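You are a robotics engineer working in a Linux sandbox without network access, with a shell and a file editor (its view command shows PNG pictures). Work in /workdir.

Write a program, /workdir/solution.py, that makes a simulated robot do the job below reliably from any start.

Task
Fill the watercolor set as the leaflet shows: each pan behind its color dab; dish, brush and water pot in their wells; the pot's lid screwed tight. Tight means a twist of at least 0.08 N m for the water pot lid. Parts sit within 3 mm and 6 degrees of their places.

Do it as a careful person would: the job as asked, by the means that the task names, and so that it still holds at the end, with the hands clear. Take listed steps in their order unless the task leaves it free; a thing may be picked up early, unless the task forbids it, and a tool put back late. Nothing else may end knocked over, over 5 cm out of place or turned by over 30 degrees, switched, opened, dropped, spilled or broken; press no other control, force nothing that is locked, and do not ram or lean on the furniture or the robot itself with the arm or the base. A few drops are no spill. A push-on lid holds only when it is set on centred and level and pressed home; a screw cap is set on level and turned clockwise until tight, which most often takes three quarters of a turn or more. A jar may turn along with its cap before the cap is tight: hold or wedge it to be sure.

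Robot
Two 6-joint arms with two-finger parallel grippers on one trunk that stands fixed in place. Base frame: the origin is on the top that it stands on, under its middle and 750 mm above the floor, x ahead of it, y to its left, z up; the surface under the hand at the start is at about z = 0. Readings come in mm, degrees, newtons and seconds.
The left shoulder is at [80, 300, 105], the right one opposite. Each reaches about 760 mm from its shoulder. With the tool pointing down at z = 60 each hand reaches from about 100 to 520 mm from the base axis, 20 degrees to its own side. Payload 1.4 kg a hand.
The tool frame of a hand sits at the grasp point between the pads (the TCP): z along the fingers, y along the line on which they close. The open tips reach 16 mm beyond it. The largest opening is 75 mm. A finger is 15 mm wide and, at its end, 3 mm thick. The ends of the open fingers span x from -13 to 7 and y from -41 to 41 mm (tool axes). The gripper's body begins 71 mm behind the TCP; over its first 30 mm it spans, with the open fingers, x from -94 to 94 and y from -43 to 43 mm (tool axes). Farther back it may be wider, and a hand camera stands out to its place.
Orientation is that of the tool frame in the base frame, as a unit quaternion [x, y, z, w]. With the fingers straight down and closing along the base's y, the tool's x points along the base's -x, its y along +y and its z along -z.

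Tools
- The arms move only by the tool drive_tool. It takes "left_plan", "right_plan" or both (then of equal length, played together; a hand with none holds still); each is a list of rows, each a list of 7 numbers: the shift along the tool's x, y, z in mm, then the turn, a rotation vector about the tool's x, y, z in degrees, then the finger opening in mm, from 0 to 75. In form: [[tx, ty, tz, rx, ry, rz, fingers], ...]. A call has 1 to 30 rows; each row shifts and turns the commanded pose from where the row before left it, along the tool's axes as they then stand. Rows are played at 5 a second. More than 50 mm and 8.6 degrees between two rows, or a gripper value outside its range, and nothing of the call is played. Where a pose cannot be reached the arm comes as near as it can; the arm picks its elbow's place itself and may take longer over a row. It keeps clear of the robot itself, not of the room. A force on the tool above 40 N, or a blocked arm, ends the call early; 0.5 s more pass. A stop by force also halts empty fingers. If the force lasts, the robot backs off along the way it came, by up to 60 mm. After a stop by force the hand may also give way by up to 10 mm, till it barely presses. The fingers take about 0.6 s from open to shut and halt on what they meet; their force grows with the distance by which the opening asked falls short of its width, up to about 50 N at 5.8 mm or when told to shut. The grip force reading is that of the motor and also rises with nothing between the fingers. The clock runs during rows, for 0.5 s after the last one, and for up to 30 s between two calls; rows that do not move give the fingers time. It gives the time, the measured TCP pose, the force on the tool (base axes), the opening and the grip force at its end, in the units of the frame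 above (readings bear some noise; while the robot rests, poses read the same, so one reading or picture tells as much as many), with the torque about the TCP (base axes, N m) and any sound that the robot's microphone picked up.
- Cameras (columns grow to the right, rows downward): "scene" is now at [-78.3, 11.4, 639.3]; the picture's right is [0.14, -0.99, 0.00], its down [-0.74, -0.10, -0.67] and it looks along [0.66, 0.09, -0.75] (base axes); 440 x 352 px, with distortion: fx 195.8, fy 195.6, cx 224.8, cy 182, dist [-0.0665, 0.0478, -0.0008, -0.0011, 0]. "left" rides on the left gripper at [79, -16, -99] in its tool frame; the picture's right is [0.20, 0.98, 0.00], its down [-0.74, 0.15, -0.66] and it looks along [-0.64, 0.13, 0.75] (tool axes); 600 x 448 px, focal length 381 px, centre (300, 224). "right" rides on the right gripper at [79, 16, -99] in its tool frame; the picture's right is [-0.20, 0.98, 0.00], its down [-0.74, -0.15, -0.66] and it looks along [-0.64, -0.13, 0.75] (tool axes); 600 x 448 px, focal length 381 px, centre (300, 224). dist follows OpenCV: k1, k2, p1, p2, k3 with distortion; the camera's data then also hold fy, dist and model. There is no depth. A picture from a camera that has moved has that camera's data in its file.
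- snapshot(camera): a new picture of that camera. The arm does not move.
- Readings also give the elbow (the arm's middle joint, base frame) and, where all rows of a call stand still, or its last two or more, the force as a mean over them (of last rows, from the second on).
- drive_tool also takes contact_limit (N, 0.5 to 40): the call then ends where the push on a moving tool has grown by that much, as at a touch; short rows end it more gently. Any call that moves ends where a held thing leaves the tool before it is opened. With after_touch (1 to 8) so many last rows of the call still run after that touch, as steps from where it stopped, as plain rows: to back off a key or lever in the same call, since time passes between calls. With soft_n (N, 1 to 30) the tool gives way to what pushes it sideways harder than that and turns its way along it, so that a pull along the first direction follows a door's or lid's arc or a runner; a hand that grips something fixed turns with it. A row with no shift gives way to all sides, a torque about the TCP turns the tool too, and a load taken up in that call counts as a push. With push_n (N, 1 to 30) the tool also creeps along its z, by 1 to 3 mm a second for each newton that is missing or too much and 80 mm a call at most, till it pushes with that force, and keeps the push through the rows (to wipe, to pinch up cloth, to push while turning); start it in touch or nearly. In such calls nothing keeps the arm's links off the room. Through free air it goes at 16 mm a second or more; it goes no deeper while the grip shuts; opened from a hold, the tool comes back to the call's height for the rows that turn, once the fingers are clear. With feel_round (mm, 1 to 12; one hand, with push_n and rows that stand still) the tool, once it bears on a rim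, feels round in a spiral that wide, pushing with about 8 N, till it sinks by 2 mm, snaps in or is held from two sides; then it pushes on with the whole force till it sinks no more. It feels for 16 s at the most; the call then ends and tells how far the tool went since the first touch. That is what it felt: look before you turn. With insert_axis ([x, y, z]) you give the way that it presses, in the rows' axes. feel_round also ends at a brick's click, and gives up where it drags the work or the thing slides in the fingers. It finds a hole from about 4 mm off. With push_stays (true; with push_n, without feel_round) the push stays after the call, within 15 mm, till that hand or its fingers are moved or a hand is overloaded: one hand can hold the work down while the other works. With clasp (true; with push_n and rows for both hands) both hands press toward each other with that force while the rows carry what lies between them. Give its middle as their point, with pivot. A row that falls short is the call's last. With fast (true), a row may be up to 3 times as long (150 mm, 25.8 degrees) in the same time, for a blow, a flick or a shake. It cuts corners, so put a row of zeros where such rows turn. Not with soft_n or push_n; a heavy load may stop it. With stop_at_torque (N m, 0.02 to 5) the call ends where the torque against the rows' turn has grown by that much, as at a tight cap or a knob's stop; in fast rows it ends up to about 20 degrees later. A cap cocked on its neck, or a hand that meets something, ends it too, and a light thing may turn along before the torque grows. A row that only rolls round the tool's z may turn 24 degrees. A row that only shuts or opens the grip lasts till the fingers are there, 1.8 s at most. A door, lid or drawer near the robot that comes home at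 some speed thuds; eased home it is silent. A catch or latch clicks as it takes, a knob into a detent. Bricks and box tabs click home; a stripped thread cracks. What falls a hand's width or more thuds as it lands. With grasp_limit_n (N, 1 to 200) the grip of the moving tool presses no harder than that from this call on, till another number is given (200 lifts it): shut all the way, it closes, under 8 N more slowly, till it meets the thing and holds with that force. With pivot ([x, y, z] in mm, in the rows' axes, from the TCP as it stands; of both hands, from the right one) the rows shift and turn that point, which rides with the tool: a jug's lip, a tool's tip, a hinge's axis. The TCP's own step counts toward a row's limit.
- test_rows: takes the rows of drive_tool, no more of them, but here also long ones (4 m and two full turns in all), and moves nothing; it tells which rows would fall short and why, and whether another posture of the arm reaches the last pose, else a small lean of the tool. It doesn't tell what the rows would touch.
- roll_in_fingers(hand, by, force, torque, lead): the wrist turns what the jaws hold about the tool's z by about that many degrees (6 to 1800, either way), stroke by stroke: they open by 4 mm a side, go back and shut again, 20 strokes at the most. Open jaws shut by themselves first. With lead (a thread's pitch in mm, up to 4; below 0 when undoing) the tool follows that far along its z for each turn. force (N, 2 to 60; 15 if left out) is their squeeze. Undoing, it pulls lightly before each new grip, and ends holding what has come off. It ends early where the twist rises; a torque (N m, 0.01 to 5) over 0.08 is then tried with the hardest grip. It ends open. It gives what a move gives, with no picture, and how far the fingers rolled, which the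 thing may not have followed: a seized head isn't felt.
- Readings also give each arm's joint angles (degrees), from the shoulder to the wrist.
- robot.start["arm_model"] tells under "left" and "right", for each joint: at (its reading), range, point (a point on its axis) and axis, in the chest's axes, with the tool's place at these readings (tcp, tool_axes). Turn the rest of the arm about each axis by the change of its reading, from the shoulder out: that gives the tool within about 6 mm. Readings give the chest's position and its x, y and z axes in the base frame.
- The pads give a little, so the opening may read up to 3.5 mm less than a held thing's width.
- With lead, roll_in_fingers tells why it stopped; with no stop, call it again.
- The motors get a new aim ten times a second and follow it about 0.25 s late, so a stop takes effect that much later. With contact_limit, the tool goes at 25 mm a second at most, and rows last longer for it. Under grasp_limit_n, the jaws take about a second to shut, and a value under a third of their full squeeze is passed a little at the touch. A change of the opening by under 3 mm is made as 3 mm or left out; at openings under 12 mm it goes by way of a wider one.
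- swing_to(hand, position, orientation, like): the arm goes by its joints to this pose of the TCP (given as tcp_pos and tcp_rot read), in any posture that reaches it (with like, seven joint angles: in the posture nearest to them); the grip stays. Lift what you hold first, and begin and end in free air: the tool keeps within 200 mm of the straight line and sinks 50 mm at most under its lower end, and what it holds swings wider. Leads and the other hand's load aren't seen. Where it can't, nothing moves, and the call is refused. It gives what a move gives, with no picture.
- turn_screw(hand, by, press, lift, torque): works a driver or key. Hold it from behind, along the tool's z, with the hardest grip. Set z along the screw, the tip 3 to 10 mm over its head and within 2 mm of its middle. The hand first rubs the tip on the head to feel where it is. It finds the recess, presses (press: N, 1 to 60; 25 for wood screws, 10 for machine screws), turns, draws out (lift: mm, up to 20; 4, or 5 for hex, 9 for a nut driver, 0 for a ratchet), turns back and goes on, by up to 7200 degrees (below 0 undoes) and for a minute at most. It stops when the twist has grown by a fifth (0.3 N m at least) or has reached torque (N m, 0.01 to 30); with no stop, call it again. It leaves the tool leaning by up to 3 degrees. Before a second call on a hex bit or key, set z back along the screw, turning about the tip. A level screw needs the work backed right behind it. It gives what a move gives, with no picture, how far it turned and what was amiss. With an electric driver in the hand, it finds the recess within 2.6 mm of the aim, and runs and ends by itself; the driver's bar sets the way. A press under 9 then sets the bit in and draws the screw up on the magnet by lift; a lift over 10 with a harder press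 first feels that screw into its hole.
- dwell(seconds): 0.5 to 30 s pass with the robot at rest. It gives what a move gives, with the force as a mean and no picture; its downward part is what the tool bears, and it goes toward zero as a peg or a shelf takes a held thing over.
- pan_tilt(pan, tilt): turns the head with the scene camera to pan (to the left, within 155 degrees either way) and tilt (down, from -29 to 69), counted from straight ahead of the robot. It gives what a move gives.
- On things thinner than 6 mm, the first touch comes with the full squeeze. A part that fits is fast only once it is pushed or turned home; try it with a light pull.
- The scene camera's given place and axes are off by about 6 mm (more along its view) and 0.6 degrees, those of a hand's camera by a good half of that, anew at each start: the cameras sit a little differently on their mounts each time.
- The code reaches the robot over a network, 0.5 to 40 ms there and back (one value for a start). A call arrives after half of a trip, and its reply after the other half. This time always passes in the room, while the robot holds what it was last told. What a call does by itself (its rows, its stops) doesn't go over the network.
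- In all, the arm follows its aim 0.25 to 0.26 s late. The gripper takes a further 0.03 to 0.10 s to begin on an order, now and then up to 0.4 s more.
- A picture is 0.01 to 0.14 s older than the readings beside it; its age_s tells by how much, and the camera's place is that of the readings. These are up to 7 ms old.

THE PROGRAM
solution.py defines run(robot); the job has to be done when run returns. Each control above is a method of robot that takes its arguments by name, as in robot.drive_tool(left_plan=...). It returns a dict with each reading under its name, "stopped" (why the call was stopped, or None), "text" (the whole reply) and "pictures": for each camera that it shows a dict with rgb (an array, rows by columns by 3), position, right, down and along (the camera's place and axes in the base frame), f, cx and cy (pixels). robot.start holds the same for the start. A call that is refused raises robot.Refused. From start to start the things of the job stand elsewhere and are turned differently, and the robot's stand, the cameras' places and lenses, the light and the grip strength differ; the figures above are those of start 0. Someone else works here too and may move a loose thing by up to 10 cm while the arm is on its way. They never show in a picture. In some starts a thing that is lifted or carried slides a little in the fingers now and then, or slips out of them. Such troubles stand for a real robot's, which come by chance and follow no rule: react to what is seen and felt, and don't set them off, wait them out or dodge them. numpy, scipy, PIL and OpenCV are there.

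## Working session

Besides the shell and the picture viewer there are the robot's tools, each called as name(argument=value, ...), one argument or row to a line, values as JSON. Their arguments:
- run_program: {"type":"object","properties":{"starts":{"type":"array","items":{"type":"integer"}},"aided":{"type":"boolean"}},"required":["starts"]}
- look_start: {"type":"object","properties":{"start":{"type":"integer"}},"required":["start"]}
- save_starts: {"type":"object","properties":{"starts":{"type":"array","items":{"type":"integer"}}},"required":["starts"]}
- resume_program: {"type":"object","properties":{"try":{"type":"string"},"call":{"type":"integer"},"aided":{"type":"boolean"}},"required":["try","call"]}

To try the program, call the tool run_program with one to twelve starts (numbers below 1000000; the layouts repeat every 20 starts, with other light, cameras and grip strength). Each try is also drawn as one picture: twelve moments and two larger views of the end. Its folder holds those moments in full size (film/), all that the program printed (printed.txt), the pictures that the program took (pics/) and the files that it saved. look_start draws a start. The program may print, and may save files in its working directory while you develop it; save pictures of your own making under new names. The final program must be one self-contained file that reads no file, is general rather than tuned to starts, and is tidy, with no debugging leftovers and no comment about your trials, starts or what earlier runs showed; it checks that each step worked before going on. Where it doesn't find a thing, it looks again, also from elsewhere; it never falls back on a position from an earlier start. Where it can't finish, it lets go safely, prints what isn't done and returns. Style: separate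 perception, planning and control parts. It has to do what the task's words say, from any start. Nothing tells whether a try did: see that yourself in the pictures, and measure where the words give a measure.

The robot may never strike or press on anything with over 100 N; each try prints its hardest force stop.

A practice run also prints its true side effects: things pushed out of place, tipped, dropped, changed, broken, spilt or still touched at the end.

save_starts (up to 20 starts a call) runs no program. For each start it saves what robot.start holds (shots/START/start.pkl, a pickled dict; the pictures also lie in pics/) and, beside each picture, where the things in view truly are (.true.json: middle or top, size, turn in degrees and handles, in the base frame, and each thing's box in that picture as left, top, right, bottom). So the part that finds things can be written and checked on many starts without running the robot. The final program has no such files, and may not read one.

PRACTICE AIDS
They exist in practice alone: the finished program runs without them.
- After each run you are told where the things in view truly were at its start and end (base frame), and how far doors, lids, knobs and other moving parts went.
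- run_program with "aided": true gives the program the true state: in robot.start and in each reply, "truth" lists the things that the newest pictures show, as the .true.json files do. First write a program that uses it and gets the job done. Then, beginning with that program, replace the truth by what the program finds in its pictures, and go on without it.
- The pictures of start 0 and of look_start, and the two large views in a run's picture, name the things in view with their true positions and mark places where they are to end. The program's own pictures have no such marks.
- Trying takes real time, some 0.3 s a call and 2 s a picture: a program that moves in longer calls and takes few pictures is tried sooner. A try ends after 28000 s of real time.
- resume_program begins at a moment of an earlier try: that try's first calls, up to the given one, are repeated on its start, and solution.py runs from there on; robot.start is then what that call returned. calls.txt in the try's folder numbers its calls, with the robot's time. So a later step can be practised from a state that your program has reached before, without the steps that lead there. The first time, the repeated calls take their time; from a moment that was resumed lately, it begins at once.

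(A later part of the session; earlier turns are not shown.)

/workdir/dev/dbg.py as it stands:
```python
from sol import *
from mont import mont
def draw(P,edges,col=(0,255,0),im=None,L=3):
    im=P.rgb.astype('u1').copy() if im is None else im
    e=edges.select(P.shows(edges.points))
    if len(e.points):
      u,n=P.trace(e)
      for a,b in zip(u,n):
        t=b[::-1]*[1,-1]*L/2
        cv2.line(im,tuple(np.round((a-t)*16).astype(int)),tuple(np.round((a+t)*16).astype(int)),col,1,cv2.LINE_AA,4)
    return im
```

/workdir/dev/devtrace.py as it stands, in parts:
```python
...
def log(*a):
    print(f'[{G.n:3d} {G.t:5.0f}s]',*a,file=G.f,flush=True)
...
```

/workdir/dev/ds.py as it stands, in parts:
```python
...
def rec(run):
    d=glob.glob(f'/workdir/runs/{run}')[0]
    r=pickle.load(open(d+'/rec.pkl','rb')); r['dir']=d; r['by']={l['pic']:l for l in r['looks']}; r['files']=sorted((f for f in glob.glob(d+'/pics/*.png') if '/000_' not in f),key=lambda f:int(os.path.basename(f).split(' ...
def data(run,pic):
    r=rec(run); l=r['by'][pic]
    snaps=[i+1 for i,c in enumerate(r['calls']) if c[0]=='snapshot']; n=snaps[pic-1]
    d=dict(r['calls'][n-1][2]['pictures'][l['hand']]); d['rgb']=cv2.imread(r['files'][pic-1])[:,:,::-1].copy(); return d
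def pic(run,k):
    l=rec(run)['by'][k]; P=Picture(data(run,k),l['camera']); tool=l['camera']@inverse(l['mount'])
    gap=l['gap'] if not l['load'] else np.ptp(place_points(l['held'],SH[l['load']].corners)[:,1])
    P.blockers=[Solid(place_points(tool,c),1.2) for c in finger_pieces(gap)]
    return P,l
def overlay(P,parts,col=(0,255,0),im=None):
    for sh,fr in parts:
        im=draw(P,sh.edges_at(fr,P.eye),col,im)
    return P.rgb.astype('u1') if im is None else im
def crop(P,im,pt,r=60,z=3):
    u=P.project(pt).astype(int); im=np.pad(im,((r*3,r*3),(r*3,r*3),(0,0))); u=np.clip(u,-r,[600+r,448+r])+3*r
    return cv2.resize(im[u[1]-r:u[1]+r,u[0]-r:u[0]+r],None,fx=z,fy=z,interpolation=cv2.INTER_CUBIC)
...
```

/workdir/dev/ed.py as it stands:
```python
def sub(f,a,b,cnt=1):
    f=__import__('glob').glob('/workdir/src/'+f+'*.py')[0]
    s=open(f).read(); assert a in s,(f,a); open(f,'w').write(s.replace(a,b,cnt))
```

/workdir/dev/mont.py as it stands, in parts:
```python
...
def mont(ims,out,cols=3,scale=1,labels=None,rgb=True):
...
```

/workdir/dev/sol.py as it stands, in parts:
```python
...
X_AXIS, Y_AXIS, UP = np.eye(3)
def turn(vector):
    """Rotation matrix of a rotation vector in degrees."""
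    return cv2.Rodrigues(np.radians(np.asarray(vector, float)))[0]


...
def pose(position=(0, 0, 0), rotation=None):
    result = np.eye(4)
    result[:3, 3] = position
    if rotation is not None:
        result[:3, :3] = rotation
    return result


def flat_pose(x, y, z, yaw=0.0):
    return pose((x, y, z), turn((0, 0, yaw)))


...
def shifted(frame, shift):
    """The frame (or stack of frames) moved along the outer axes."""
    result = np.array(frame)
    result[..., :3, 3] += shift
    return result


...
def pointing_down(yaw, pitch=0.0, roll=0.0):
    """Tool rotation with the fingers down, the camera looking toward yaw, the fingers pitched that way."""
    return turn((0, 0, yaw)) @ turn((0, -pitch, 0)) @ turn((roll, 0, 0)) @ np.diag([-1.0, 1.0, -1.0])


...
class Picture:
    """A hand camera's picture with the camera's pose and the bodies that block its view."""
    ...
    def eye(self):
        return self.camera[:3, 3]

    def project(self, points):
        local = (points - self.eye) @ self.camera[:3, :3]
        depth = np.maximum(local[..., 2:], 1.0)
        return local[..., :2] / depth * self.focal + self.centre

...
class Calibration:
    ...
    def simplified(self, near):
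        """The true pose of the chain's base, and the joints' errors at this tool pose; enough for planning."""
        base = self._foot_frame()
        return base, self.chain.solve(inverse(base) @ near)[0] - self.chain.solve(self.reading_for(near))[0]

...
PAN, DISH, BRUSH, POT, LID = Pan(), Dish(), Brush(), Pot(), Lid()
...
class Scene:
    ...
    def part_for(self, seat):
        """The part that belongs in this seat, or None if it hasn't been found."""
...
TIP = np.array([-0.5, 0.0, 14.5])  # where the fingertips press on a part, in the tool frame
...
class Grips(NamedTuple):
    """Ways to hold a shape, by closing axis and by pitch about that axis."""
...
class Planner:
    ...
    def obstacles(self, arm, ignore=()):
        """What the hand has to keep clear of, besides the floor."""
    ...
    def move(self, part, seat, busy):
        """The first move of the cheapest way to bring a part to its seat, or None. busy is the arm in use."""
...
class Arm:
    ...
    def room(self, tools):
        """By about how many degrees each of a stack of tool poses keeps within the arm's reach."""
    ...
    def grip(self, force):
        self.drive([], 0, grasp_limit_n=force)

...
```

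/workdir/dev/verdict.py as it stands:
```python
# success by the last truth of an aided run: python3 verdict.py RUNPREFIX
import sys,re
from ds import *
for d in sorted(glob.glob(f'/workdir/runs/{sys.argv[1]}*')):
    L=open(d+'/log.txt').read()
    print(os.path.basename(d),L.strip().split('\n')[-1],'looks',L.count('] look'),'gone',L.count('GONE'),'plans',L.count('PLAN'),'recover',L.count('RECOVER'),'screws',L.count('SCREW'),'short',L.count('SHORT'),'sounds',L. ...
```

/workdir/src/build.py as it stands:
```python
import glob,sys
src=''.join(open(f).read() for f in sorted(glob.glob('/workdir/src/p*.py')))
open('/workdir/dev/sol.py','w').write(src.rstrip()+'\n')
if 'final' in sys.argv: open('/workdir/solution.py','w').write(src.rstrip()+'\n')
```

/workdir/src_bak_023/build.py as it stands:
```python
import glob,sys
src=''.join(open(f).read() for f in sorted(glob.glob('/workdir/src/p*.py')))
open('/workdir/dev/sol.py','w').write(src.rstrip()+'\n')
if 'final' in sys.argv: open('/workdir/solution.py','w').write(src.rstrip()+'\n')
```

```bash
cd /workdir/dev; python3 - <<'E'
from ed import sub
sub('p6', '''    """Ways to hold a shape, by closing axis and by pitch about that axis."""
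    tools: np.ndarray  # the tool's poses in the part's frame
    widths: list

    @staticmethod
    def of(shape):
        axes = [(np.eye(3), 2 * shape.half[1])]
        if shape is BRUSH:
            axes.append((turn((0, 0, 180)), 2 * shape.half[1]))
        if shape is PAN:
            axes += [(turn((0, 0, 90)), 2 * shape.half[0]), (turn((90, 0, 0)), shape.height)]
        rotations = [[axis @ pointing_down(0, pitch) for pitch in range(0, 360, 10)] for axis, _ in axes]
        shallow = UP * shape.grip_height - shape.middle
        tools = [[pose(shape.middle - rotation[2, 2] * shallow, rotation) @ pose(-TIP) for rotation in row]
                 for row in rotations]
        return Grips(np.array(tools), [width for _, width in axes])
''', '''    """Ways to hold a shape, by closing axis and by pitch about that axis."""
    tools: np.ndarray  # the tool's poses in the part's frame
    widths: list
    costs: list  # for holding it off its middle

    @staticmethod
    def of(shape):
        axes = [(np.eye(4), 2 * shape.half[1])]
        if shape is BRUSH:
            axes = [(flat_pose(x, 0, 0, yaw), 2 * shape.half[1]) for x in (0, 22, -25) for yaw in (0, 180)]
        if shape is PAN:
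            axes += [(flat_pose(0, 0, 0, 90), 2 * shape.half[0]), (pose(rotation=turn((90, 0, 0))), shape.height)]
        frames = [[axis @ pose(rotation=pointing_down(0, pitch)) for pitch in range(0, 360, 10)] for axis, _ in axes]
        shallow = UP * shape.grip_height - shape.middle
        tools = [[shifted(frame, shape.middle - frame[2, 2] * shallow) @ pose(-TIP) for frame in row] for row in frames]
        return Grips(np.array(tools), [width for _, width in axes], [abs(axis[0, 3]) / 30 for axis, _ in axes])
''')
sub('p6', '''                                       self.obstacles(arm, [part]), *limits)
                           for tools, width in zip(*grips)] for arm in self.arms]).transpose(2, 0, 1, 4, 3)''',
'''                                       self.obstacles(arm, [part]), *limits) + cost
                           for tools, width, cost in zip(*grips)] for arm in self.arms]).transpose(2, 0, 1, 4, 3)''')
E
cd ..; python3 src/build.py; awk 'length>120' dev/sol.py; cd dev
(timeout 560 python3 t45.py 030_start141 030_start142 030_start143  > /tmp/a.txt 2>&1 &) ; timeout 560 python3 t45.py 030_start145 033_start168 030_start154 > /tmp/b.txt 2>&1; sleep 8; cat /tmp/a.txt /tmp/b.txt
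cat > t46.py <<'E'
import glob,sys,re,pickle
from devtrace import *
SH={s.name:s for s in (PAN,DISH,BRUSH,POT,LID)}
class Un(pickle.Unpickler):
    def persistent_load(s,n): return SH[n]
for d in sorted(glob.glob('/workdir/runs/03[03]*')):
    L=open(d+'/log.txt').read()
    n=re.findall(r'\[\s*(\d+)\s+\d+s\] FILL brush',L)
    if not n: continue
    job,o=Un(open(f'{d}/state_{n[0]}.pkl','rb')).load()
    for a in job.arms: a.barred.clear(); a._base,a._errors=a.calibration.simplified(a._midway)
    seat=[s for s in job.scene.seats if s.name=='brush'][0]; part=job.scene.part_for(seat)
    if part is None: continue
    t=time.process_time()
    m=job.planner.move(part,seat,job.busy)
    print(d[-12:],part.middle,m.arm.hand,m.grip[:3,3],m.rest is None,m.arm.room((m.start@m.grip)[None]),m.arm.room((m.target@m.grip)[None]),round(time.process_time()-t,1))
E
python3 t46.py
```

```text
030_start141 [285. 120.   0.] none 0 / 42 [] worst place [(0.2, 'pan 6 of the back row', 15), (0.2, 'pan 6 of the front row', 17), (2.1, 'brush', 4)]
030_start142 [234.7 170.    0. ] none 0 / 42 [] worst place [(0.2, 'pan 6 of the back row', 17), (0.2, 'pan 6 of the front row', 19), (2.1, 'brush', 3)]
030_start143 [285. 120.   0.] none 0 / 42 [] worst place [(0.2, 'pan 6 of the front row', 18), (0.5, 'lid', 2), (2.1, 'brush', 4)]
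030_start145 [284.7 120.    0. ] none 0 / 42 [] worst place [(0.2, 'pan 6 of the back row', 14), (0.2, 'pan 6 of the front row', 17), (2.1, 'brush', 4)]
033_start168 [285. 120.   0.] none 0 / 47 [] worst place [(0.2, 'pan 6 of the front row', 18), (2.1, 'brush', 4), (2.1, 'brush', 4)]
030_start154 [285. 170.   0.] none 0 / 42 [] worst place [(0.2, 'pan 6 of the back row', 15), (0.2, 'pan 6 of the front row', 17), (2.1, 'brush', 6)]
030_start141 [124.4   0.4  23. ] left [-0.5  0.  18. ] True [21.6] [30.7] 0.1
030_start142 [124.5   0.9  23. ] left [-0.5  0.  18. ] True [32.4] [11.9] 0.1
030_start143 [124.4   0.5  23. ] left [-0.5  0.  18. ] True [18.5] [29.] 0.1
030_start145 [124.4   0.4  23. ] left [-0.5  0.  18. ] True [22.2] [31.2] 0.1
030_start146 [124.3   0.8  23. ] left [-0.5  0.  18. ] True [17.8] [28.5] 0.1
030_start148 [124.5   0.5  23. ] left [-0.5  0.  18. ] True [21.1] [30.6] 0.1
030_start149 [124.4   0.5  23. ] left [-0.5  0.  18. ] True [27.1] [32.9] 0.1
030_start154 [124.6   0.6  23. ] left [-0.5  0.  18. ] True [26.6] [26.5] 0.1
033_start164 [124.5   0.8  23. ] left [-0.5  0.  18. ] True [20.5] [30.] 0.1
033_start168 [124.5  40.1  23. ] left [21.5  0.  18. ] True [17.3] [30.4] 0.1
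```

run_program(
  starts=[168,146,142,154],
  aided=true,
)

```text
start 168: the program ran to its end; ended at 782 s after 401 calls; force stops 0; side effects: none; picture: runs/034_start168/film.png
truly, at the start (base frame, mm): large watercolor pan middle [394.0, 439.0, 19.0], turned 101.0 degrees; large watercolor pan middle [316.0, -70.0, 19.0], turned -20.0 degrees; square water pot middle [319.0, -301.0, 33.0], turned 34.0 degrees; large watercolor pan middle [220.0, 310.0, 19.0], turned -99.0 degrees; large watercolor pan middle [380.0, 375.0, 19.0], turned -110.0 degrees; short wash brush middle [409.0, 120.0, 23.0], turned -90.0 degrees; large watercolor pan middle [220.0, -70.0, 19.0], turned -95.0 degrees; large watercolor pan middle [220.0, 375.0, 19.0], turned -94.0 degrees; large watercolor pan middle [380.0, -70.0, 19.0], turned -110.0 degrees; large watercolor pan middle [300.0, 310.0, 19.0], turned -110.0 degrees; small mixing dish middle [167.0, -184.0, 19.0], turned -170.0 degrees; large watercolor pan middle [300.0, 375.0, 19.0], turned -102.0 degrees; large watercolor pan middle [380.0, 310.0, 19.0], turned -76.0 degrees; water pot lid middle [266.0, -140.0, 18.0], turned -129.0 degrees; watercolor board middle [305.0, 120.0, 12.0], turned -90.0 degrees; wooden pan holder middle [285.0, 120.0, 21.0], turned -90.0 degrees
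truly, at the end (base frame, mm): large watercolor pan middle [279.0, 145.0, 31.0], turned -90.0 degrees; large watercolor pan middle [331.0, 232.0, 31.0], turned -90.0 degrees; large watercolor pan middle [331.0, 174.0, 31.0], turned -90.0 degrees; square water pot middle [323.0, 22.0, 39.0], turned 1.0 degrees; large watercolor pan middle [331.0, 145.0, 31.0], turned 90.0 degrees; large watercolor pan middle [331.0, 116.0, 31.0], turned 90.0 degrees; short wash brush middle [233.0, 161.0, 29.0], turned -90.0 degrees; large watercolor pan middle [331.0, 87.0, 31.0], turned -90.0 degrees; large watercolor pan middle [279.0, 232.0, 31.0], turned -90.0 degrees; large watercolor pan middle [278.0, 116.0, 31.0], turned 90.0 degrees; large watercolor pan middle [279.0, 203.0, 31.0], turned 90.0 degrees; large watercolor pan middle [279.0, 174.0, 31.0], turned -90.0 degrees; small mixing dish middle [254.0, 26.0, 33.0], turned -33.0 degrees; large watercolor pan middle [278.0, 87.0, 31.0], turned 90.0 degrees; large watercolor pan middle [331.0, 203.0, 31.0], turned 90.0 degrees; water pot lid middle [323.0, 22.0, 57.0], turned -144.0 degrees
The set is filled and the lid is tight.

start 146: the program ran to its end; ended at 779 s after 420 calls; force stops 0; side effects: none; picture: runs/034_start146/film.png
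truly, at the start (base frame, mm): large watercolor pan middle [380.0, 440.0, 19.0], turned -68.0 degrees; large watercolor pan middle [300.0, -70.0, 19.0], turned -89.0 degrees; square water pot middle [372.0, -198.0, 33.0], turned 180.0 degrees; large watercolor pan middle [220.0, 310.0, 19.0], turned -99.0 degrees; large watercolor pan middle [375.0, 358.0, 19.0], turned -19.0 degrees; short wash brush middle [409.0, 120.0, 23.0], turned -90.0 degrees; large watercolor pan middle [220.0, -70.0, 19.0], turned -95.0 degrees; large watercolor pan middle [220.0, 375.0, 19.0], turned -94.0 degrees; large watercolor pan middle [393.0, -53.0, 19.0], turned 43.0 degrees; large watercolor pan middle [300.0, 310.0, 19.0], turned -110.0 degrees; small mixing dish middle [155.0, -224.0, 15.0], turned 19.0 degrees; large watercolor pan middle [300.0, 375.0, 19.0], turned -102.0 degrees; large watercolor pan middle [380.0, 310.0, 19.0], turned -76.0 degrees; water pot lid middle [377.0, -260.0, 18.0], turned 87.0 degrees; watercolor set leaflet middle [565.0, 134.0, 133.0], turned -89.0 degrees; watercolor board middle [305.0, 120.0, 12.0], turned -90.0 degrees
truly, at the end (base frame, mm): large watercolor pan middle [279.0, 145.0, 31.0], turned 90.0 degrees; large watercolor pan middle [332.0, 232.0, 31.0], turned -91.0 degrees; large watercolor pan middle [331.0, 174.0, 31.0], turned -90.0 degrees; square water pot middle [323.0, 22.0, 39.0], turned 91.0 degrees; large watercolor pan middle [331.0, 145.0, 31.0], turned -90.0 degrees; large watercolor pan middle [331.0, 116.0, 31.0], turned -90.0 degrees; short wash brush middle [233.0, 162.0, 29.0], turned -90.0 degrees; large watercolor pan middle [331.0, 87.0, 31.0], turned -90.0 degrees; large watercolor pan middle [279.0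, 232.0, 31.0], turned -90.0 degrees; large watercolor pan middle [279.0, 116.0, 31.0], turned 90.0 degrees; large watercolor pan middle [279.0, 203.0, 31.0], turned -90.0 degrees; large watercolor pan middle [279.0, 174.0, 31.0], turned -90.0 degrees; small mixing dish middle [255.0, 26.0, 33.0], turned -176.0 degrees; large watercolor pan middle [279.0, 87.0, 31.0], turned 90.0 degrees; large watercolor pan middle [331.0, 203.0, 31.0], turned 90.0 degrees; water pot lid middle [323.0, 22.0, 57.0], turned 63.0 degrees
The set is filled and the lid is tight.

start 142: the program ran to its end; ended at 1023 s after 488 calls; force stops 0; side effects: none; picture: runs/034_start142/film.png
truly, at the start (base frame, mm): large watercolor pan middle [339.0, 500.0, 19.0], turned 24.0 degrees; large watercolor pan middle [254.0, 503.0, 19.0], turned 114.0 degrees; large watercolor pan middle [250.0, -20.0, 19.0], turned -89.0 degrees; square water pot middle [266.0, -254.0, 33.0], turned 92.0 degrees; large watercolor pan middle [170.0, 360.0, 19.0], turned -99.0 degrees; large watercolor pan middle [330.0, 425.0, 19.0], turned -110.0 degrees; short wash brush middle [359.0, 170.0, 23.0], turned -90.0 degrees; large watercolor pan middle [178.0, -20.0, 19.0], turned -140.0 degrees; large watercolor pan middle [170.0, 425.0, 19.0], turned -94.0 degrees; large watercolor pan middle [330.0, -20.0, 19.0], turned -110.0 degrees; large watercolor pan middle [250.0, 360.0, 19.0], turned -110.0 degrees; small mixing dish middle [97.0, -138.0, 14.0], turned 85.0 degrees; large watercolor pan middle [250.0, 425.0, 19.0], turned -102.0 degrees; large watercolor pan middle [330.0, 360.0, 19.0], turned -76.0 degrees; water pot lid middle [242.0, -110.0, 18.0], turned 173.0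 degrees; napkin middle [512.0, 577.0, 18.0], its own corners [[548.0, 611.0, 1.0], [592.0, 528.0, 1.0], [517.0, 650.0, 1.0], [477.0, 670.0, 1.0]], 22% lying open
truly, at the end (base frame, mm): large watercolor pan middle [229.0, 195.0, 31.0], turned -90.0 degrees; large watercolor pan middle [281.0, 282.0, 31.0], turned 90.0 degrees; large watercolor pan middle [281.0, 224.0, 31.0], turned -90.0 degrees; square water pot middle [273.0, 72.0, 39.0], turned -89.0 degrees; large watercolor pan middle [281.0, 195.0, 31.0], turned 90.0 degrees; large watercolor pan middle [281.0, 165.0, 31.0], turned 90.0 degrees; short wash brush middle [183.0, 211.0, 29.0], turned -90.0 degrees; large watercolor pan middle [280.0, 137.0, 31.0], turned -90.0 degrees; large watercolor pan middle [229.0, 282.0, 31.0], turned 90.0 degrees; large watercolor pan middle [229.0, 166.0, 31.0], turned 91.0 degrees; large watercolor pan middle [229.0, 253.0, 31.0], turned -90.0 degrees; large watercolor pan middle [229.0, 224.0, 31.0], turned 90.0 degrees; small mixing dish middle [205.0, 75.0, 33.0], turned 44.0 degrees; large watercolor pan middle [229.0, 137.0, 31.0], turned 90.0 degrees; large watercolor pan middle [281.0, 253.0, 31.0], turned 90.0 degrees; water pot lid middle [273.0, 72.0, 57.0], turned -20.0 degrees
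The set is filled and the lid is tight.

start 154: the program ran to its end; ended at 888 s after 460 calls; force stops 0; side effects: none; picture: runs/034_start154/film.png
truly, at the start (base frame, mm): large watercolor pan middle [380.0, 490.0, 19.0], turned -68.0 degrees; large watercolor pan middle [300.0, -20.0, 19.0], turned -89.0 degrees; square water pot middle [123.0, -76.0, 18.0], turned -32.0 degrees; large watercolor pan middle [220.0, 360.0, 19.0], turned -99.0 degrees; large watercolor pan middle [380.0, 425.0, 19.0], turned -110.0 degrees; short wash brush middle [409.0, 170.0, 23.0], turned -90.0 degrees; large watercolor pan middle [225.0, -29.0, 19.0], turned 113.0 degrees; large watercolor pan middle [220.0, 490.0, 19.0], turned -83.0 degrees; large watercolor pan middle [380.0, -20.0, 19.0], turned -110.0 degrees; large watercolor pan middle [300.0, 360.0, 19.0], turned -110.0 degrees; small mixing dish middle [229.0, -243.0, 20.0], turned -177.0 degrees; large watercolor pan middle [380.0, 360.0, 19.0], turned -76.0 degrees; water pot lid middle [362.0, -188.0, 18.0], turned 175.0 degrees; watercolor board middle [305.0, 170.0, 12.0], turned -90.0 degrees; wooden pan holder middle [285.0, 170.0, 21.0], turned -90.0 degrees; watercolor set leaflet middle [561.0, 71.0, 133.0], turned -92.0 degrees
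truly, at the end (base frame, mm): large watercolor pan middle [279.0, 195.0, 31.0], turned 90.0 degrees; large watercolor pan middle [331.0, 282.0, 31.0], turned -90.0 degrees; large watercolor pan middle [331.0, 224.0, 31.0], turned -90.0 degrees; square water pot middle [323.0, 71.0, 39.0], turned -89.0 degrees; large watercolor pan middle [331.0, 195.0, 31.0], turned 90.0 degrees; large watercolor pan middle [331.0, 165.0, 31.0], turned 90.0 degrees; short wash brush middle [233.0, 210.0, 29.0], turned -90.0 degrees; large watercolor pan middle [331.0, 136.0, 31.0], turned 90.0 degrees; large watercolor pan middle [279.0, 282.0, 31.0], turned -90.0 degrees; large watercolor pan middle [279.0, 166.0, 31.0], turned 90.0 degrees; large watercolor pan middle [279.0, 253.0, 31.0], turned 90.0 degrees; large watercolor pan middle [279.0, 223.0, 31.0], turned 90.0 degrees; small mixing dish middle [254.0, 76.0, 33.0], turned 93.0 degrees; large watercolor pan middle [279.0, 137.0, 31.0], turned 90.0 degrees; large watercolor pan middle [331.0, 252.0, 31.0], turned 90.0 degrees; water pot lid middle [323.0, 71.0, 57.0], turned 55.0 degrees
water pot: the water pot is not as it was seen before
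The set is filled and the lid is tight.
```

```bash
cd /workdir/dev; python3 verdict.py 034; for s in 168 146 142 154; do echo == $s; grep -E "RECOVER|SHORT|SOUND|STOP|GONE| T " ../runs/034_start$s/log.txt | cut -c1-200 | tail -22; done
```

```text
034_start142 [488  1023s] END real 1169 cpu 234 looks 129 gone 9 plans 16 recover 0 screws 1 short 0 sounds 0
034_start146 [420   779s] END real 936 cpu 139 looks 96 gone 0 plans 17 recover 0 screws 1 short 0 sounds 0
034_start154 [460   888s] END real 1023 cpu 151 looks 101 gone 1 plans 20 recover 1 screws 1 short 0 sounds 0
034_start168 [401   782s] END real 939 cpu 139 looks 100 gone 2 plans 16 recover 0 screws 1 short 0 sounds 0
== 168
[ 55   106s]      GONE water pot [  34.2 -420.7   32.5] y34 t0
[274   513s]      GONE lid [  -6.2 -169.    25.1] y-90 t27
[376   717s]    follow 29 err [-0.2 -0.2  1.   0.4 -0.4  0.2] F [0.8 1.2 3.2] gap 31.9 T 0.06 yaw -30
[381   733s]    follow 29 err [-0.7 -0.   0.8  0.2  0.2  0.4] F [-1.8 -0.9  0. ] gap 31.9 T 0.01 yaw -30
[385   747s]    follow 29 err [-0.  -0.7  1.4  0.7 -0.2  0.4] F [1.9 1.3 2.5] gap 31.9 T 0.09 yaw -30
[390   759s]    STOP drive_tool stopped in row 9 (right hand): the torque grew by the amount asked; the commanded pose is now the measured one
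[390   759s]    follow 29 err [  1.2  -1.6   1.9  -0.4   0.1 127.3] F [0.1 0.8 2.2] gap 31.9 T 0.02 yaw 97
[394   765s]    STOP drive_tool stopped in row 4 (right hand): the torque grew by the amount asked; the commanded pose is now the measured one
[394   765s]    follow 29 err [  0.6  -0.8   1.3   0.2   0.2 165.5] F [0.8 2.8 3.2] gap 31.7 T -0.12 yaw 136
== 146
[392   710s]    follow 29 err [ 0.1 -0.3  1.6  0.1 -0.4  0.4] F [ 0.  -0.2  5.1] gap 32.0 T 0.00 yaw -30
[397   725s]    follow 29 err [ 0.  -0.1  1.7  0.2 -0.1  0.6] F [-0.2 -0.6  3.5] gap 32.0 T 0.01 yaw -29
[402   740s]    follow 29 err [-0.5 -0.1  2.4  0.1 -0.   0.5] F [1.4 0.6 5.8] gap 32.0 T 0.07 yaw -29
[406   751s]    STOP drive_tool stopped in row 9 (right hand): the torque grew by the amount asked; the commanded pose is now the measured one
[406   751s]    follow 29 err [  1.8  -1.7   1.9  -0.4  -0.  128.5] F [0.3 0.7 1.9] gap 32.0 T 0.05 yaw 98
[411   759s]    STOP drive_tool stopped in row 4 (right hand): the torque grew by the amount asked; the commanded pose is now the measured one
[411   759s]    follow 29 err [  1.2  -1.    1.7   0.2   0.3 166.2] F [0.5 1.2 2. ] gap 32.0 T -0.02 yaw 136
== 142
[127   302s]      GONE pan [  15.1 -190.2   19. ] y1 t0
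[163   368s]      GONE lid [ 44.4 -32.   39.6] y-90 t30
[204   445s]      GONE lid [  93.4 -131.7   29.3] y-90 t38
[206   451s]      GONE lid [-80.3 346.1  28.4] y87 t39
[248   522s]      GONE lid [  44.5 -183.3   26.3] y-90 t30
[269   567s]      GONE lid [-8.5 -6.4 42.9] y-90 t29
[291   606s]      GONE lid [ -8.1 -37.5  42.5] y-89 t26
[351   735s]      GONE lid [  14.2 -145.9   29.9] y2 t29
[374   784s]      GONE lid [  -9.  -186.9   23.5] y-90 t29
[462   960s]    follow 29 err [-0.8 -0.3 -0.1 -0.3 -0.2  0.1] F [ 0.7 -2.1  6.8] gap 32.0 T -0.01 yaw -132
[467   976s]    follow 29 err [ 0.2  0.9  1.   0.1 -0.3  0.2] F [ 0.3 -2.5  3.6] gap 32.0 T 0.04 yaw -132
[471   990s]    follow 29 err [ 0.2  0.1  0.3  0.4 -0.4  0.4] F [ 0.  -1.6  8.2] gap 32.0 T 0.02 yaw -132
[475  1002s]    STOP drive_tool stopped in row 9 (left hand): the torque grew by the amount asked; the commanded pose is now the measured one
[475  1002s]    follow 29 err [ -2.9  -1.1   0.6   0.6   0.3 127.5] F [0.6 0.2 0.9] gap 32.0 T 0.01 yaw -4
[479  1009s]    STOP drive_tool stopped in row 4 (left hand): the torque grew by the amount asked; the commanded pose is now the measured one
[479  1009s]    follow 29 err [ -1.4  -0.9   0.7   0.5   0.3 164.8] F [ 1.5 -0.9  2.8] gap 32.0 T -0.11 yaw 33
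== 154
[ 38    88s]      GONE pan [ 35.9 -23.4  37. ] y179 t0
[369   695s] RECOVER the water pot is not as it was seen before
[433   823s]    follow 29 err [0.6 0.2 0.3 0.2 0.3 0.6] F [ 0.2 -1.3  3.3] gap 32.1 T 0.03 yaw -125
[437   837s]    follow 29 err [ 0.7  0.3 -0.1  0.1  0.5  0.3] F [ 0.2 -0.7  3.9] gap 31.9 T 0.04 yaw -126
[442   853s]    follow 29 err [-0.1  0.1  1.4  0.   0.1  0.7] F [ 0.4 -1.   3.7] gap 32.1 T 0.01 yaw -125
[446   864s]    STOP drive_tool stopped in row 10 (left hand): the torque grew by the amount asked; the commanded pose is now the measured one
[446   864s]    follow 29 err [ -1.6  -1.7   2.    0.6   0.4 125.2] F [ 1.  -0.8  0.4] gap 32.1 T 0.03 yaw -1
[451   871s]    STOP drive_tool stopped in row 3 (left hand): the torque grew by the amount asked; the commanded pose is now the measured one
[451   871s]    follow 29 err [ -0.7  -1.    1.5   0.3  -0.  166.3] F [ 1.8 -0.1  3.1] gap 32.1 T -0.04 yaw 40
```

View /workdir/runs/034_start142/film.png

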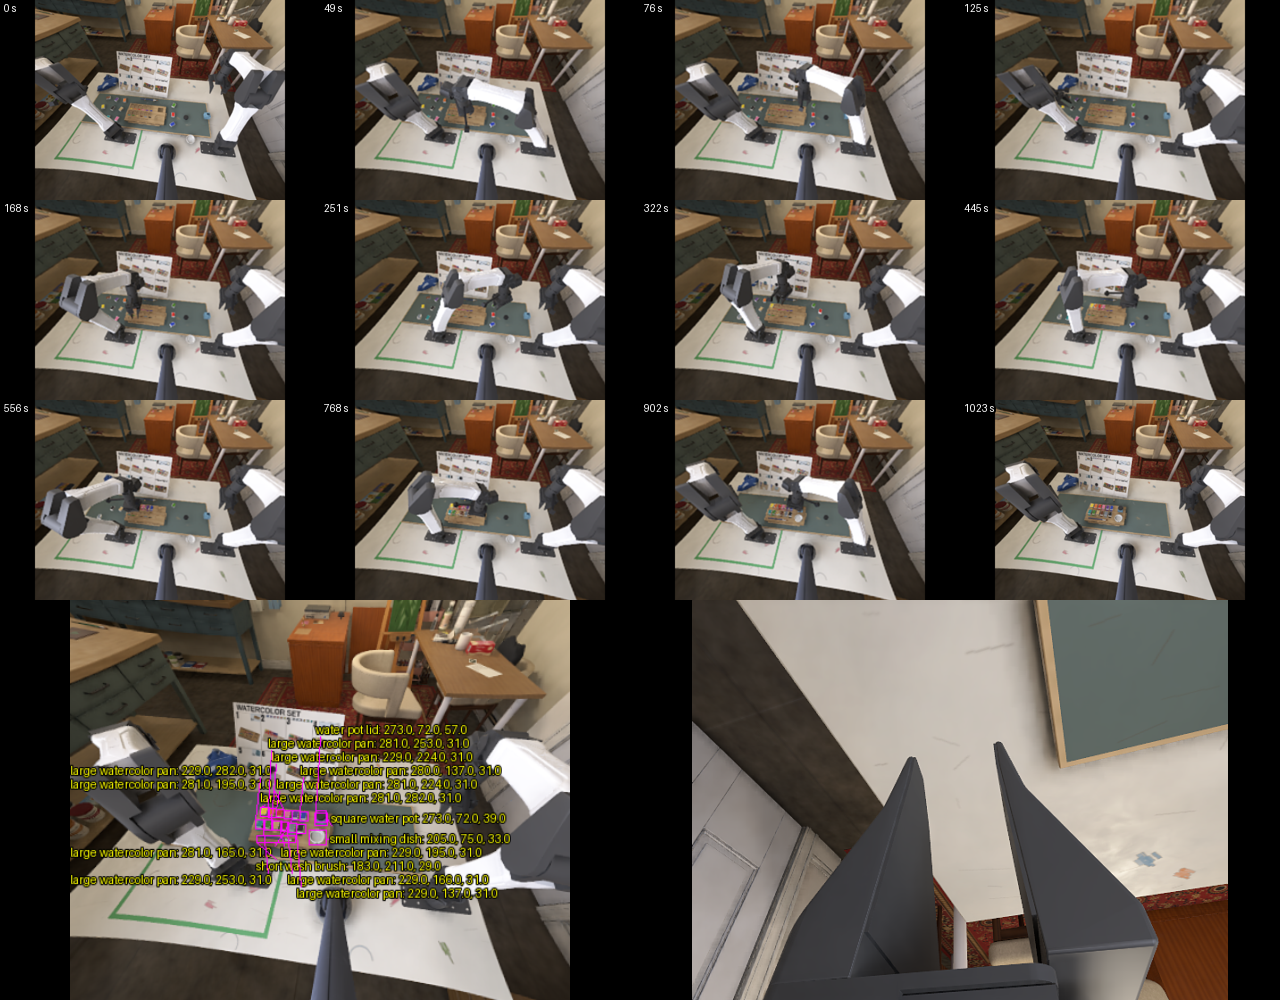

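```bash
cd /workdir/dev; grep -E -B3 "new lid" ../runs/034_start142/log.txt | grep -E "look|new lid" | cut -c1-150 | head -30; cat ds.py | head -60; cat mont.py
```

```text
[ 48    98s] look left pic21 at [   3.4 -278.4  123.7] sup 0.92 n 52 corr [ 1.5  0.8 -0.   0.  -0.2  0.1] cpu 1.7 parts 12
[ 48    98s]      new lid [   7. -280.   18.] y0 t0 ERR[-0.3  0.   0. ] dy0.0 tt0 rinf
[159   364s] look left pic63 at [45.8 83.  46.8] sup 0.89 n 247 corr [ 0.1 -0.6  0.2  0.   0.  -0.2] cpu 0.9 parts 16
[159   364s]      new lid [ 44.4 -32.   39.6] y-90 t30 rinf
[187   412s] look left pic70 at [-64.1 196.2  74.6] sup 0.00 n 0 corr [0. 0. 0. 0. 0. 0.] cpu 2.7 parts 17
[187   412s]      new lid [-80.3 346.1  28.4] y87 t39 rinf
[202   441s] look left pic73 at [49.9 20.7 82.8] sup 0.91 n 258 corr [ 0.8  0.7 -0.1 -0.1  0.   0.1] cpu 1.4 parts 18
[202   441s]      new lid [  93.4 -131.7   29.3] y-90 t38 rinf
[242   511s] look left pic82 at [ 45.8 -33.7  48.2] sup 0.91 n 165 corr [-0.2 -0.6  0.3 -0.   0.1 -0.1] cpu 3.3 parts 16
[242   511s]      new lid [  44.5 -183.3   26.3] y-90 t30 rinf
[265   563s] look left pic88 at [ -6.1 111.1  47.7] sup 0.80 n 158 corr [ 0.4 -0.2  0.5  0.1  0.2 -0.2] cpu 1.2 parts 16
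[265   563s]      new lid [-8.5 -6.4 42.9] y-90 t29 rinf
[287   602s] look left pic93 at [-5.6 82.  48.2] sup 0.86 n 162 corr [ 0.2 -0.5  0.1  0.1  0.2 -0.1] cpu 1.4 parts 16
[287   602s]      new lid [ -8.1 -37.5  42.5] y-89 t26 rinf
[345   724s] look left pic106 at [-6.  -3.8 47.3] sup 0.92 n 135 corr [-0.3 -0.   0.1 -0.1  0.1 -0.2] cpu 2.8 parts 16
[345   724s]      new lid [  14.2 -145.9   29.9] y2 t29 rinf
[368   773s] look left pic111 at [ -6.2 -33.9  47.4] sup 0.93 n 118 corr [-0.4 -0.3  0.2  0.2  0.2  0. ] cpu 4.0 parts 16
[368   773s]      new lid [  -9.  -186.9   23.5] y-90 t29 rinf
import pickle,glob,cv2,os,functools
from sol import *
from dbg import draw
from mont import mont
np.set_printoptions(precision=2,suppress=True,linewidth=200)
SH={s.name:s for s in (PAN,DISH,BRUSH,POT,LID)}
NAMES={'large watercolor pan':PAN,'square water pot':POT,'small mixing dish':DISH,'short wash brush':BRUSH,'water pot lid':LID}
@functools.cache
def rec(run):
    d=glob.glob(f'/workdir/runs/{run}')[0]
    r=pickle.load(open(d+'/rec.pkl','rb')); r['dir']=d; r['by']={l['pic']:l for l in r['looks']}; r['files']=sorted((f for f in glob.glob(d+'/pics/*.png') if '/000_' not in f),key=lambda f:int(os.path.basename(f).split('_')[0])); return r
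def data(run,pic):
    r=rec(run); l=r['by'][pic]
    snaps=[i+1 for i,c in enumerate(r['calls']) if c[0]=='snapshot']; n=snaps[pic-1]
    d=dict(r['calls'][n-1][2]['pictures'][l['hand']]); d['rgb']=cv2.imread(r['files'][pic-1])[:,:,::-1].copy(); return d
def pic(run,k):
    l=rec(run)['by'][k]; P=Picture(data(run,k),l['camera']); tool=l['camera']@inverse(l['mount'])
    gap=l['gap'] if not l['load'] else np.ptp(place_points(l['held'],SH[l['load']].corners)[:,1])
    P.blockers=[Solid(place_points(tool,c),1.2) for c in finger_pieces(gap)]
    return P,l
def overlay(P,parts,col=(0,255,0),im=None):
    for sh,fr in parts:
        im=draw(P,sh.edges_at(fr,P.eye),col,im)
    return P.rgb.astype('u1') if im is None else im
def crop(P,im,pt,r=60,z=3):
    u=P.project(pt).astype(int); im=np.pad(im,((r*3,r*3),(r*3,r*3),(0,0))); u=np.clip(u,-r,[600+r,448+r])+3*r
    return cv2.resize(im[u[1]-r:u[1]+r,u[0]-r:u[0]+r],None,fx=z,fy=z,interpolation=cv2.INTER_CUBIC)
def truths(l):
    out=[]
    for x in l['truth'] or []:
        sh=NAMES.get(x['name'])
        if sh is None: continue
        mid=np.array(x['centre'])-l['origin']
        if sh is BRUSH: mid=mid+[0.3,0,0]
        R=turn((0,0,x['yaw']+(90 if sh is PAN else 0)))
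        out.append((sh,sh.at(mid,R),x['tilt'] if sh is not BRUSH else 0))
    return out
def share(P,sh,fr,others=()):
    pts=sh.edges_at(fr,P.eye).points
    pts=pts[pts[:,2]>ground_height(*place_points(fr,sh.middle)[:2])-1]
    s=P.shows(pts)&in_sight(pts,P.eye,[HOLDER_SOLID]+[Solid(place_points(f,o.corners),0) for o,f,_ in others if f is not fr])
    return s.mean() if len(pts) else 0
import sys,cv2,numpy as np
def mont(ims,out,cols=3,scale=1,labels=None,rgb=True):
    o=[]
    for i,im in enumerate(ims):
        im=cv2.resize(np.ascontiguousarray(im),None,fx=scale,fy=scale,interpolation=cv2.INTER_CUBIC if scale>1 else cv2.INTER_AREA)
        if im.ndim==2: im=np.dstack([im]*3)
        cv2.putText(im,str(labels[i] if labels else i),(4,18),0,0.6,(255,255,0),2); o.append(im)
    H=max(i.shape[0] for i in o);W=max(i.shape[1] for i in o)
    o=[np.pad(i,((0,H-i.shape[0]),(0,W-i.shape[1]),(0,0))) for i in o]
    while len(o)%cols: o.append(np.zeros_like(o[0]))
    m=np.vstack([np.hstack(o[i:i+cols]) for i in range(0,len(o),cols)])
    cv2.imwrite(out,m[:,:,::-1] if rgb else m)
```

```bash
cd /workdir/dev; cat > t47.py <<'E'
from ds import *
ims=[];lab=[]
for k in (63,70,73,82,88,93,106,111):
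    P,l=pic('034_start142',k)
    fr=[a[1] for a in l['after'] if a[0]=='lid' and a[1][2,2]<0.99][-1]
    ims+= [crop(P,P.rgb.astype('u1'),fr[:3,3],60,2),crop(P,overlay(P,[(LID,fr)]),fr[:3,3],60,2)]; lab+=[k,k]
mont(ims,'/workdir/v/ghost.png',4,1,lab)
E
python3 t47.py
```

```text
(no output)
```

View /workdir/v/ghost.png

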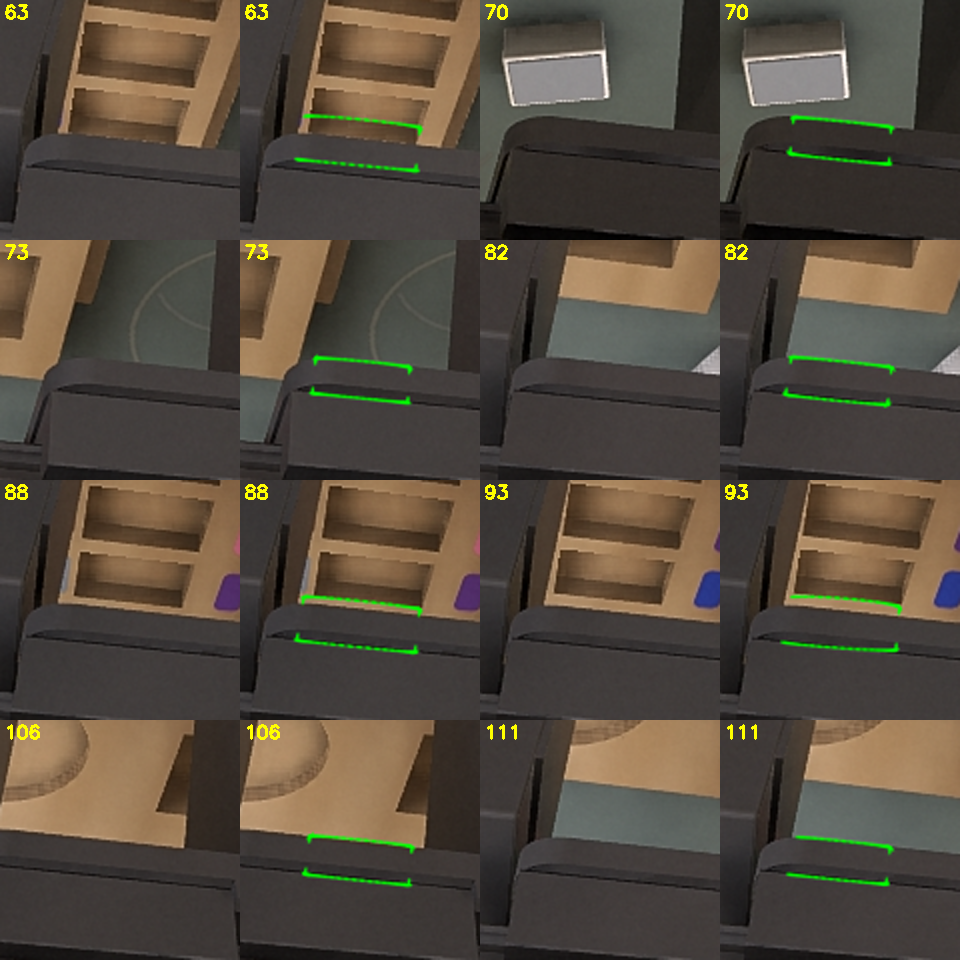

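```bash
cd /workdir; grep -n "BODY_ROW" src/*.py; sed -n '/^class Solid/,/^def sample/p' src/p1*.py | head -60; sed -n '/^class Picture/,/def trace/p' src/p1*.py
cd dev; cat > t48.py <<'E'
from ds import *
ims=[];lab=[]
for run in ['030_start141','030_start142','030_start143','030_start145','030_start146','030_start148','030_start149','030_start154','033_start164','033_start168']:
  for hand in ('left','right'):
    r=rec(run)
    ls=[l for l in r['looks'] if l['hand']==hand and l['gap']>30 and not l['load']]
    l=ls[2]
    P,l=pic(run,l['pic'])
    im=P.rgb.astype('u1').copy()
    cv2.line(im,(0,P.BODY_ROW),(599,P.BODY_ROW),(255,0,0),1)
    Q=Picture(data(run,l['pic']),l['mount'])
    for x,c in ((10,(0,255,0)),):
        pts=Q.project(np.array([(x,y,-71.) for y in np.linspace(-43,43,20)]))
        for p in pts: cv2.circle(im,tuple(int(v) for v in p),1,c,-1)
    ims.append(im[330:]); lab.append(run[-3:]+hand[0])
mont(ims,'/workdir/v/body.png',2,1,lab)
E
python3 t48.py
```

```text
src/p1_edges.py:122:    BODY_ROW = 385  # the gripper's body fills the rows from here on
src/p1_edges.py:154:        return ((pixels >= border) & (pixels <= (self.size[0] - 1 - border, self.BODY_ROW))).all(axis=-1)
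src/p6_plan.py:295:        clear[1:lens.BODY_ROW, 1:-1] = 1
class Solid:
    """A convex body that hides what lies behind it."""

    def __init__(self, corners, margin):
        planes = np.unique(ConvexHull(corners).equations.round(6), axis=0)
        self.normals, self.offsets = planes[:, :3], planes[:, 3] - margin

    def hides(self, points, eye):
        start, rate = self.normals @ eye + self.offsets, (points - eye) @ self.normals.T
        crossing = -start / np.where(np.abs(rate) < 1e-9, 1e-9, rate)
        enters = np.where(rate < 0, crossing, 0).max(axis=1)
        leaves = np.where(rate >= 0, crossing, 1).min(axis=1)
        return enters < leaves


def in_sight(points, eye, solids):
    seen = np.ones(len(points), bool)
    for solid in solids:
        seen &= ~solid.hides(points, eye)
    return seen


def sample(image, pixels):
class Picture:
    """A hand camera's picture with the camera's pose and the bodies that block its view."""
    BODY_ROW = 385  # the gripper's body fills the rows from here on

    def __init__(self, data, camera):
        self.rgb = data["rgb"].astype(np.float32)
        self.size = np.array(self.rgb.shape[1::-1])
        self.focal, self.centre = data["f"], np.array([data["cx"] - 0.5, data["cy"] - 1.0])
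        self.camera = camera
        self.blockers = []
        self._slopes = None

    @property
    def eye(self):
        return self.camera[:3, 3]

    def project(self, points):
        local = (points - self.eye) @ self.camera[:3, :3]
        depth = np.maximum(local[..., 2:], 1.0)
        return local[..., :2] / depth * self.focal + self.centre

    def on_plane(self, pixels, height):
        """Where the rays through these pixels meet the level plane at this height."""
        pixels = np.asarray(pixels, float)
        rays = np.concatenate([(pixels - self.centre) / self.focal, np.ones(pixels.shape[:-1] + (1,))], axis=-1)
        rays = rays @ self.camera[:3, :3].T
        return self.eye + rays * (height - self.eye[2]) / np.minimum(rays[..., 2:], -1e-3)

    def swing(self, point, shift):
        """The turn about the eye that moves a point by this many pixels."""
        ray = self.camera[:3, :3] @ np.r_[(self.project(point) + shift - self.centre) / self.focal, 1]
        return pose(self.eye, turn(np.degrees(np.cross(unit(point - self.eye), unit(ray))))) @ pose(-self.eye)

    def within(self, pixels, border=4):
        return ((pixels >= border) & (pixels <= (self.size[0] - 1 - border, self.BODY_ROW))).all(axis=-1)

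    def shows(self, points, border=4):
        shown = self.within(self.project(points), border) & ((points - self.eye) @ self.camera[:3, 2] > 20)
        shown[shown] = in_sight(points[shown], self.eye, self.blockers)
        return shown

    def trace(self, edges):Traceback (most recent call last):
  File "/workdir/dev/t48.py", line 7, in <module>
    l=ls[2]
      ~~^^^
IndexError: list index out of range
```

View /workdir/v/body.png

```text
The path /workdir/v/body.png does not exist. Please provide a valid path.
```

```bash
cd /workdir/dev; sed -i "s/l\['gap'\]>30 and not l\['load'\]\]/not l['load']]/; s/l=ls\[2\]/l=ls[-1]/" t48.py; python3 t48.py
```

```text
(no output)
```

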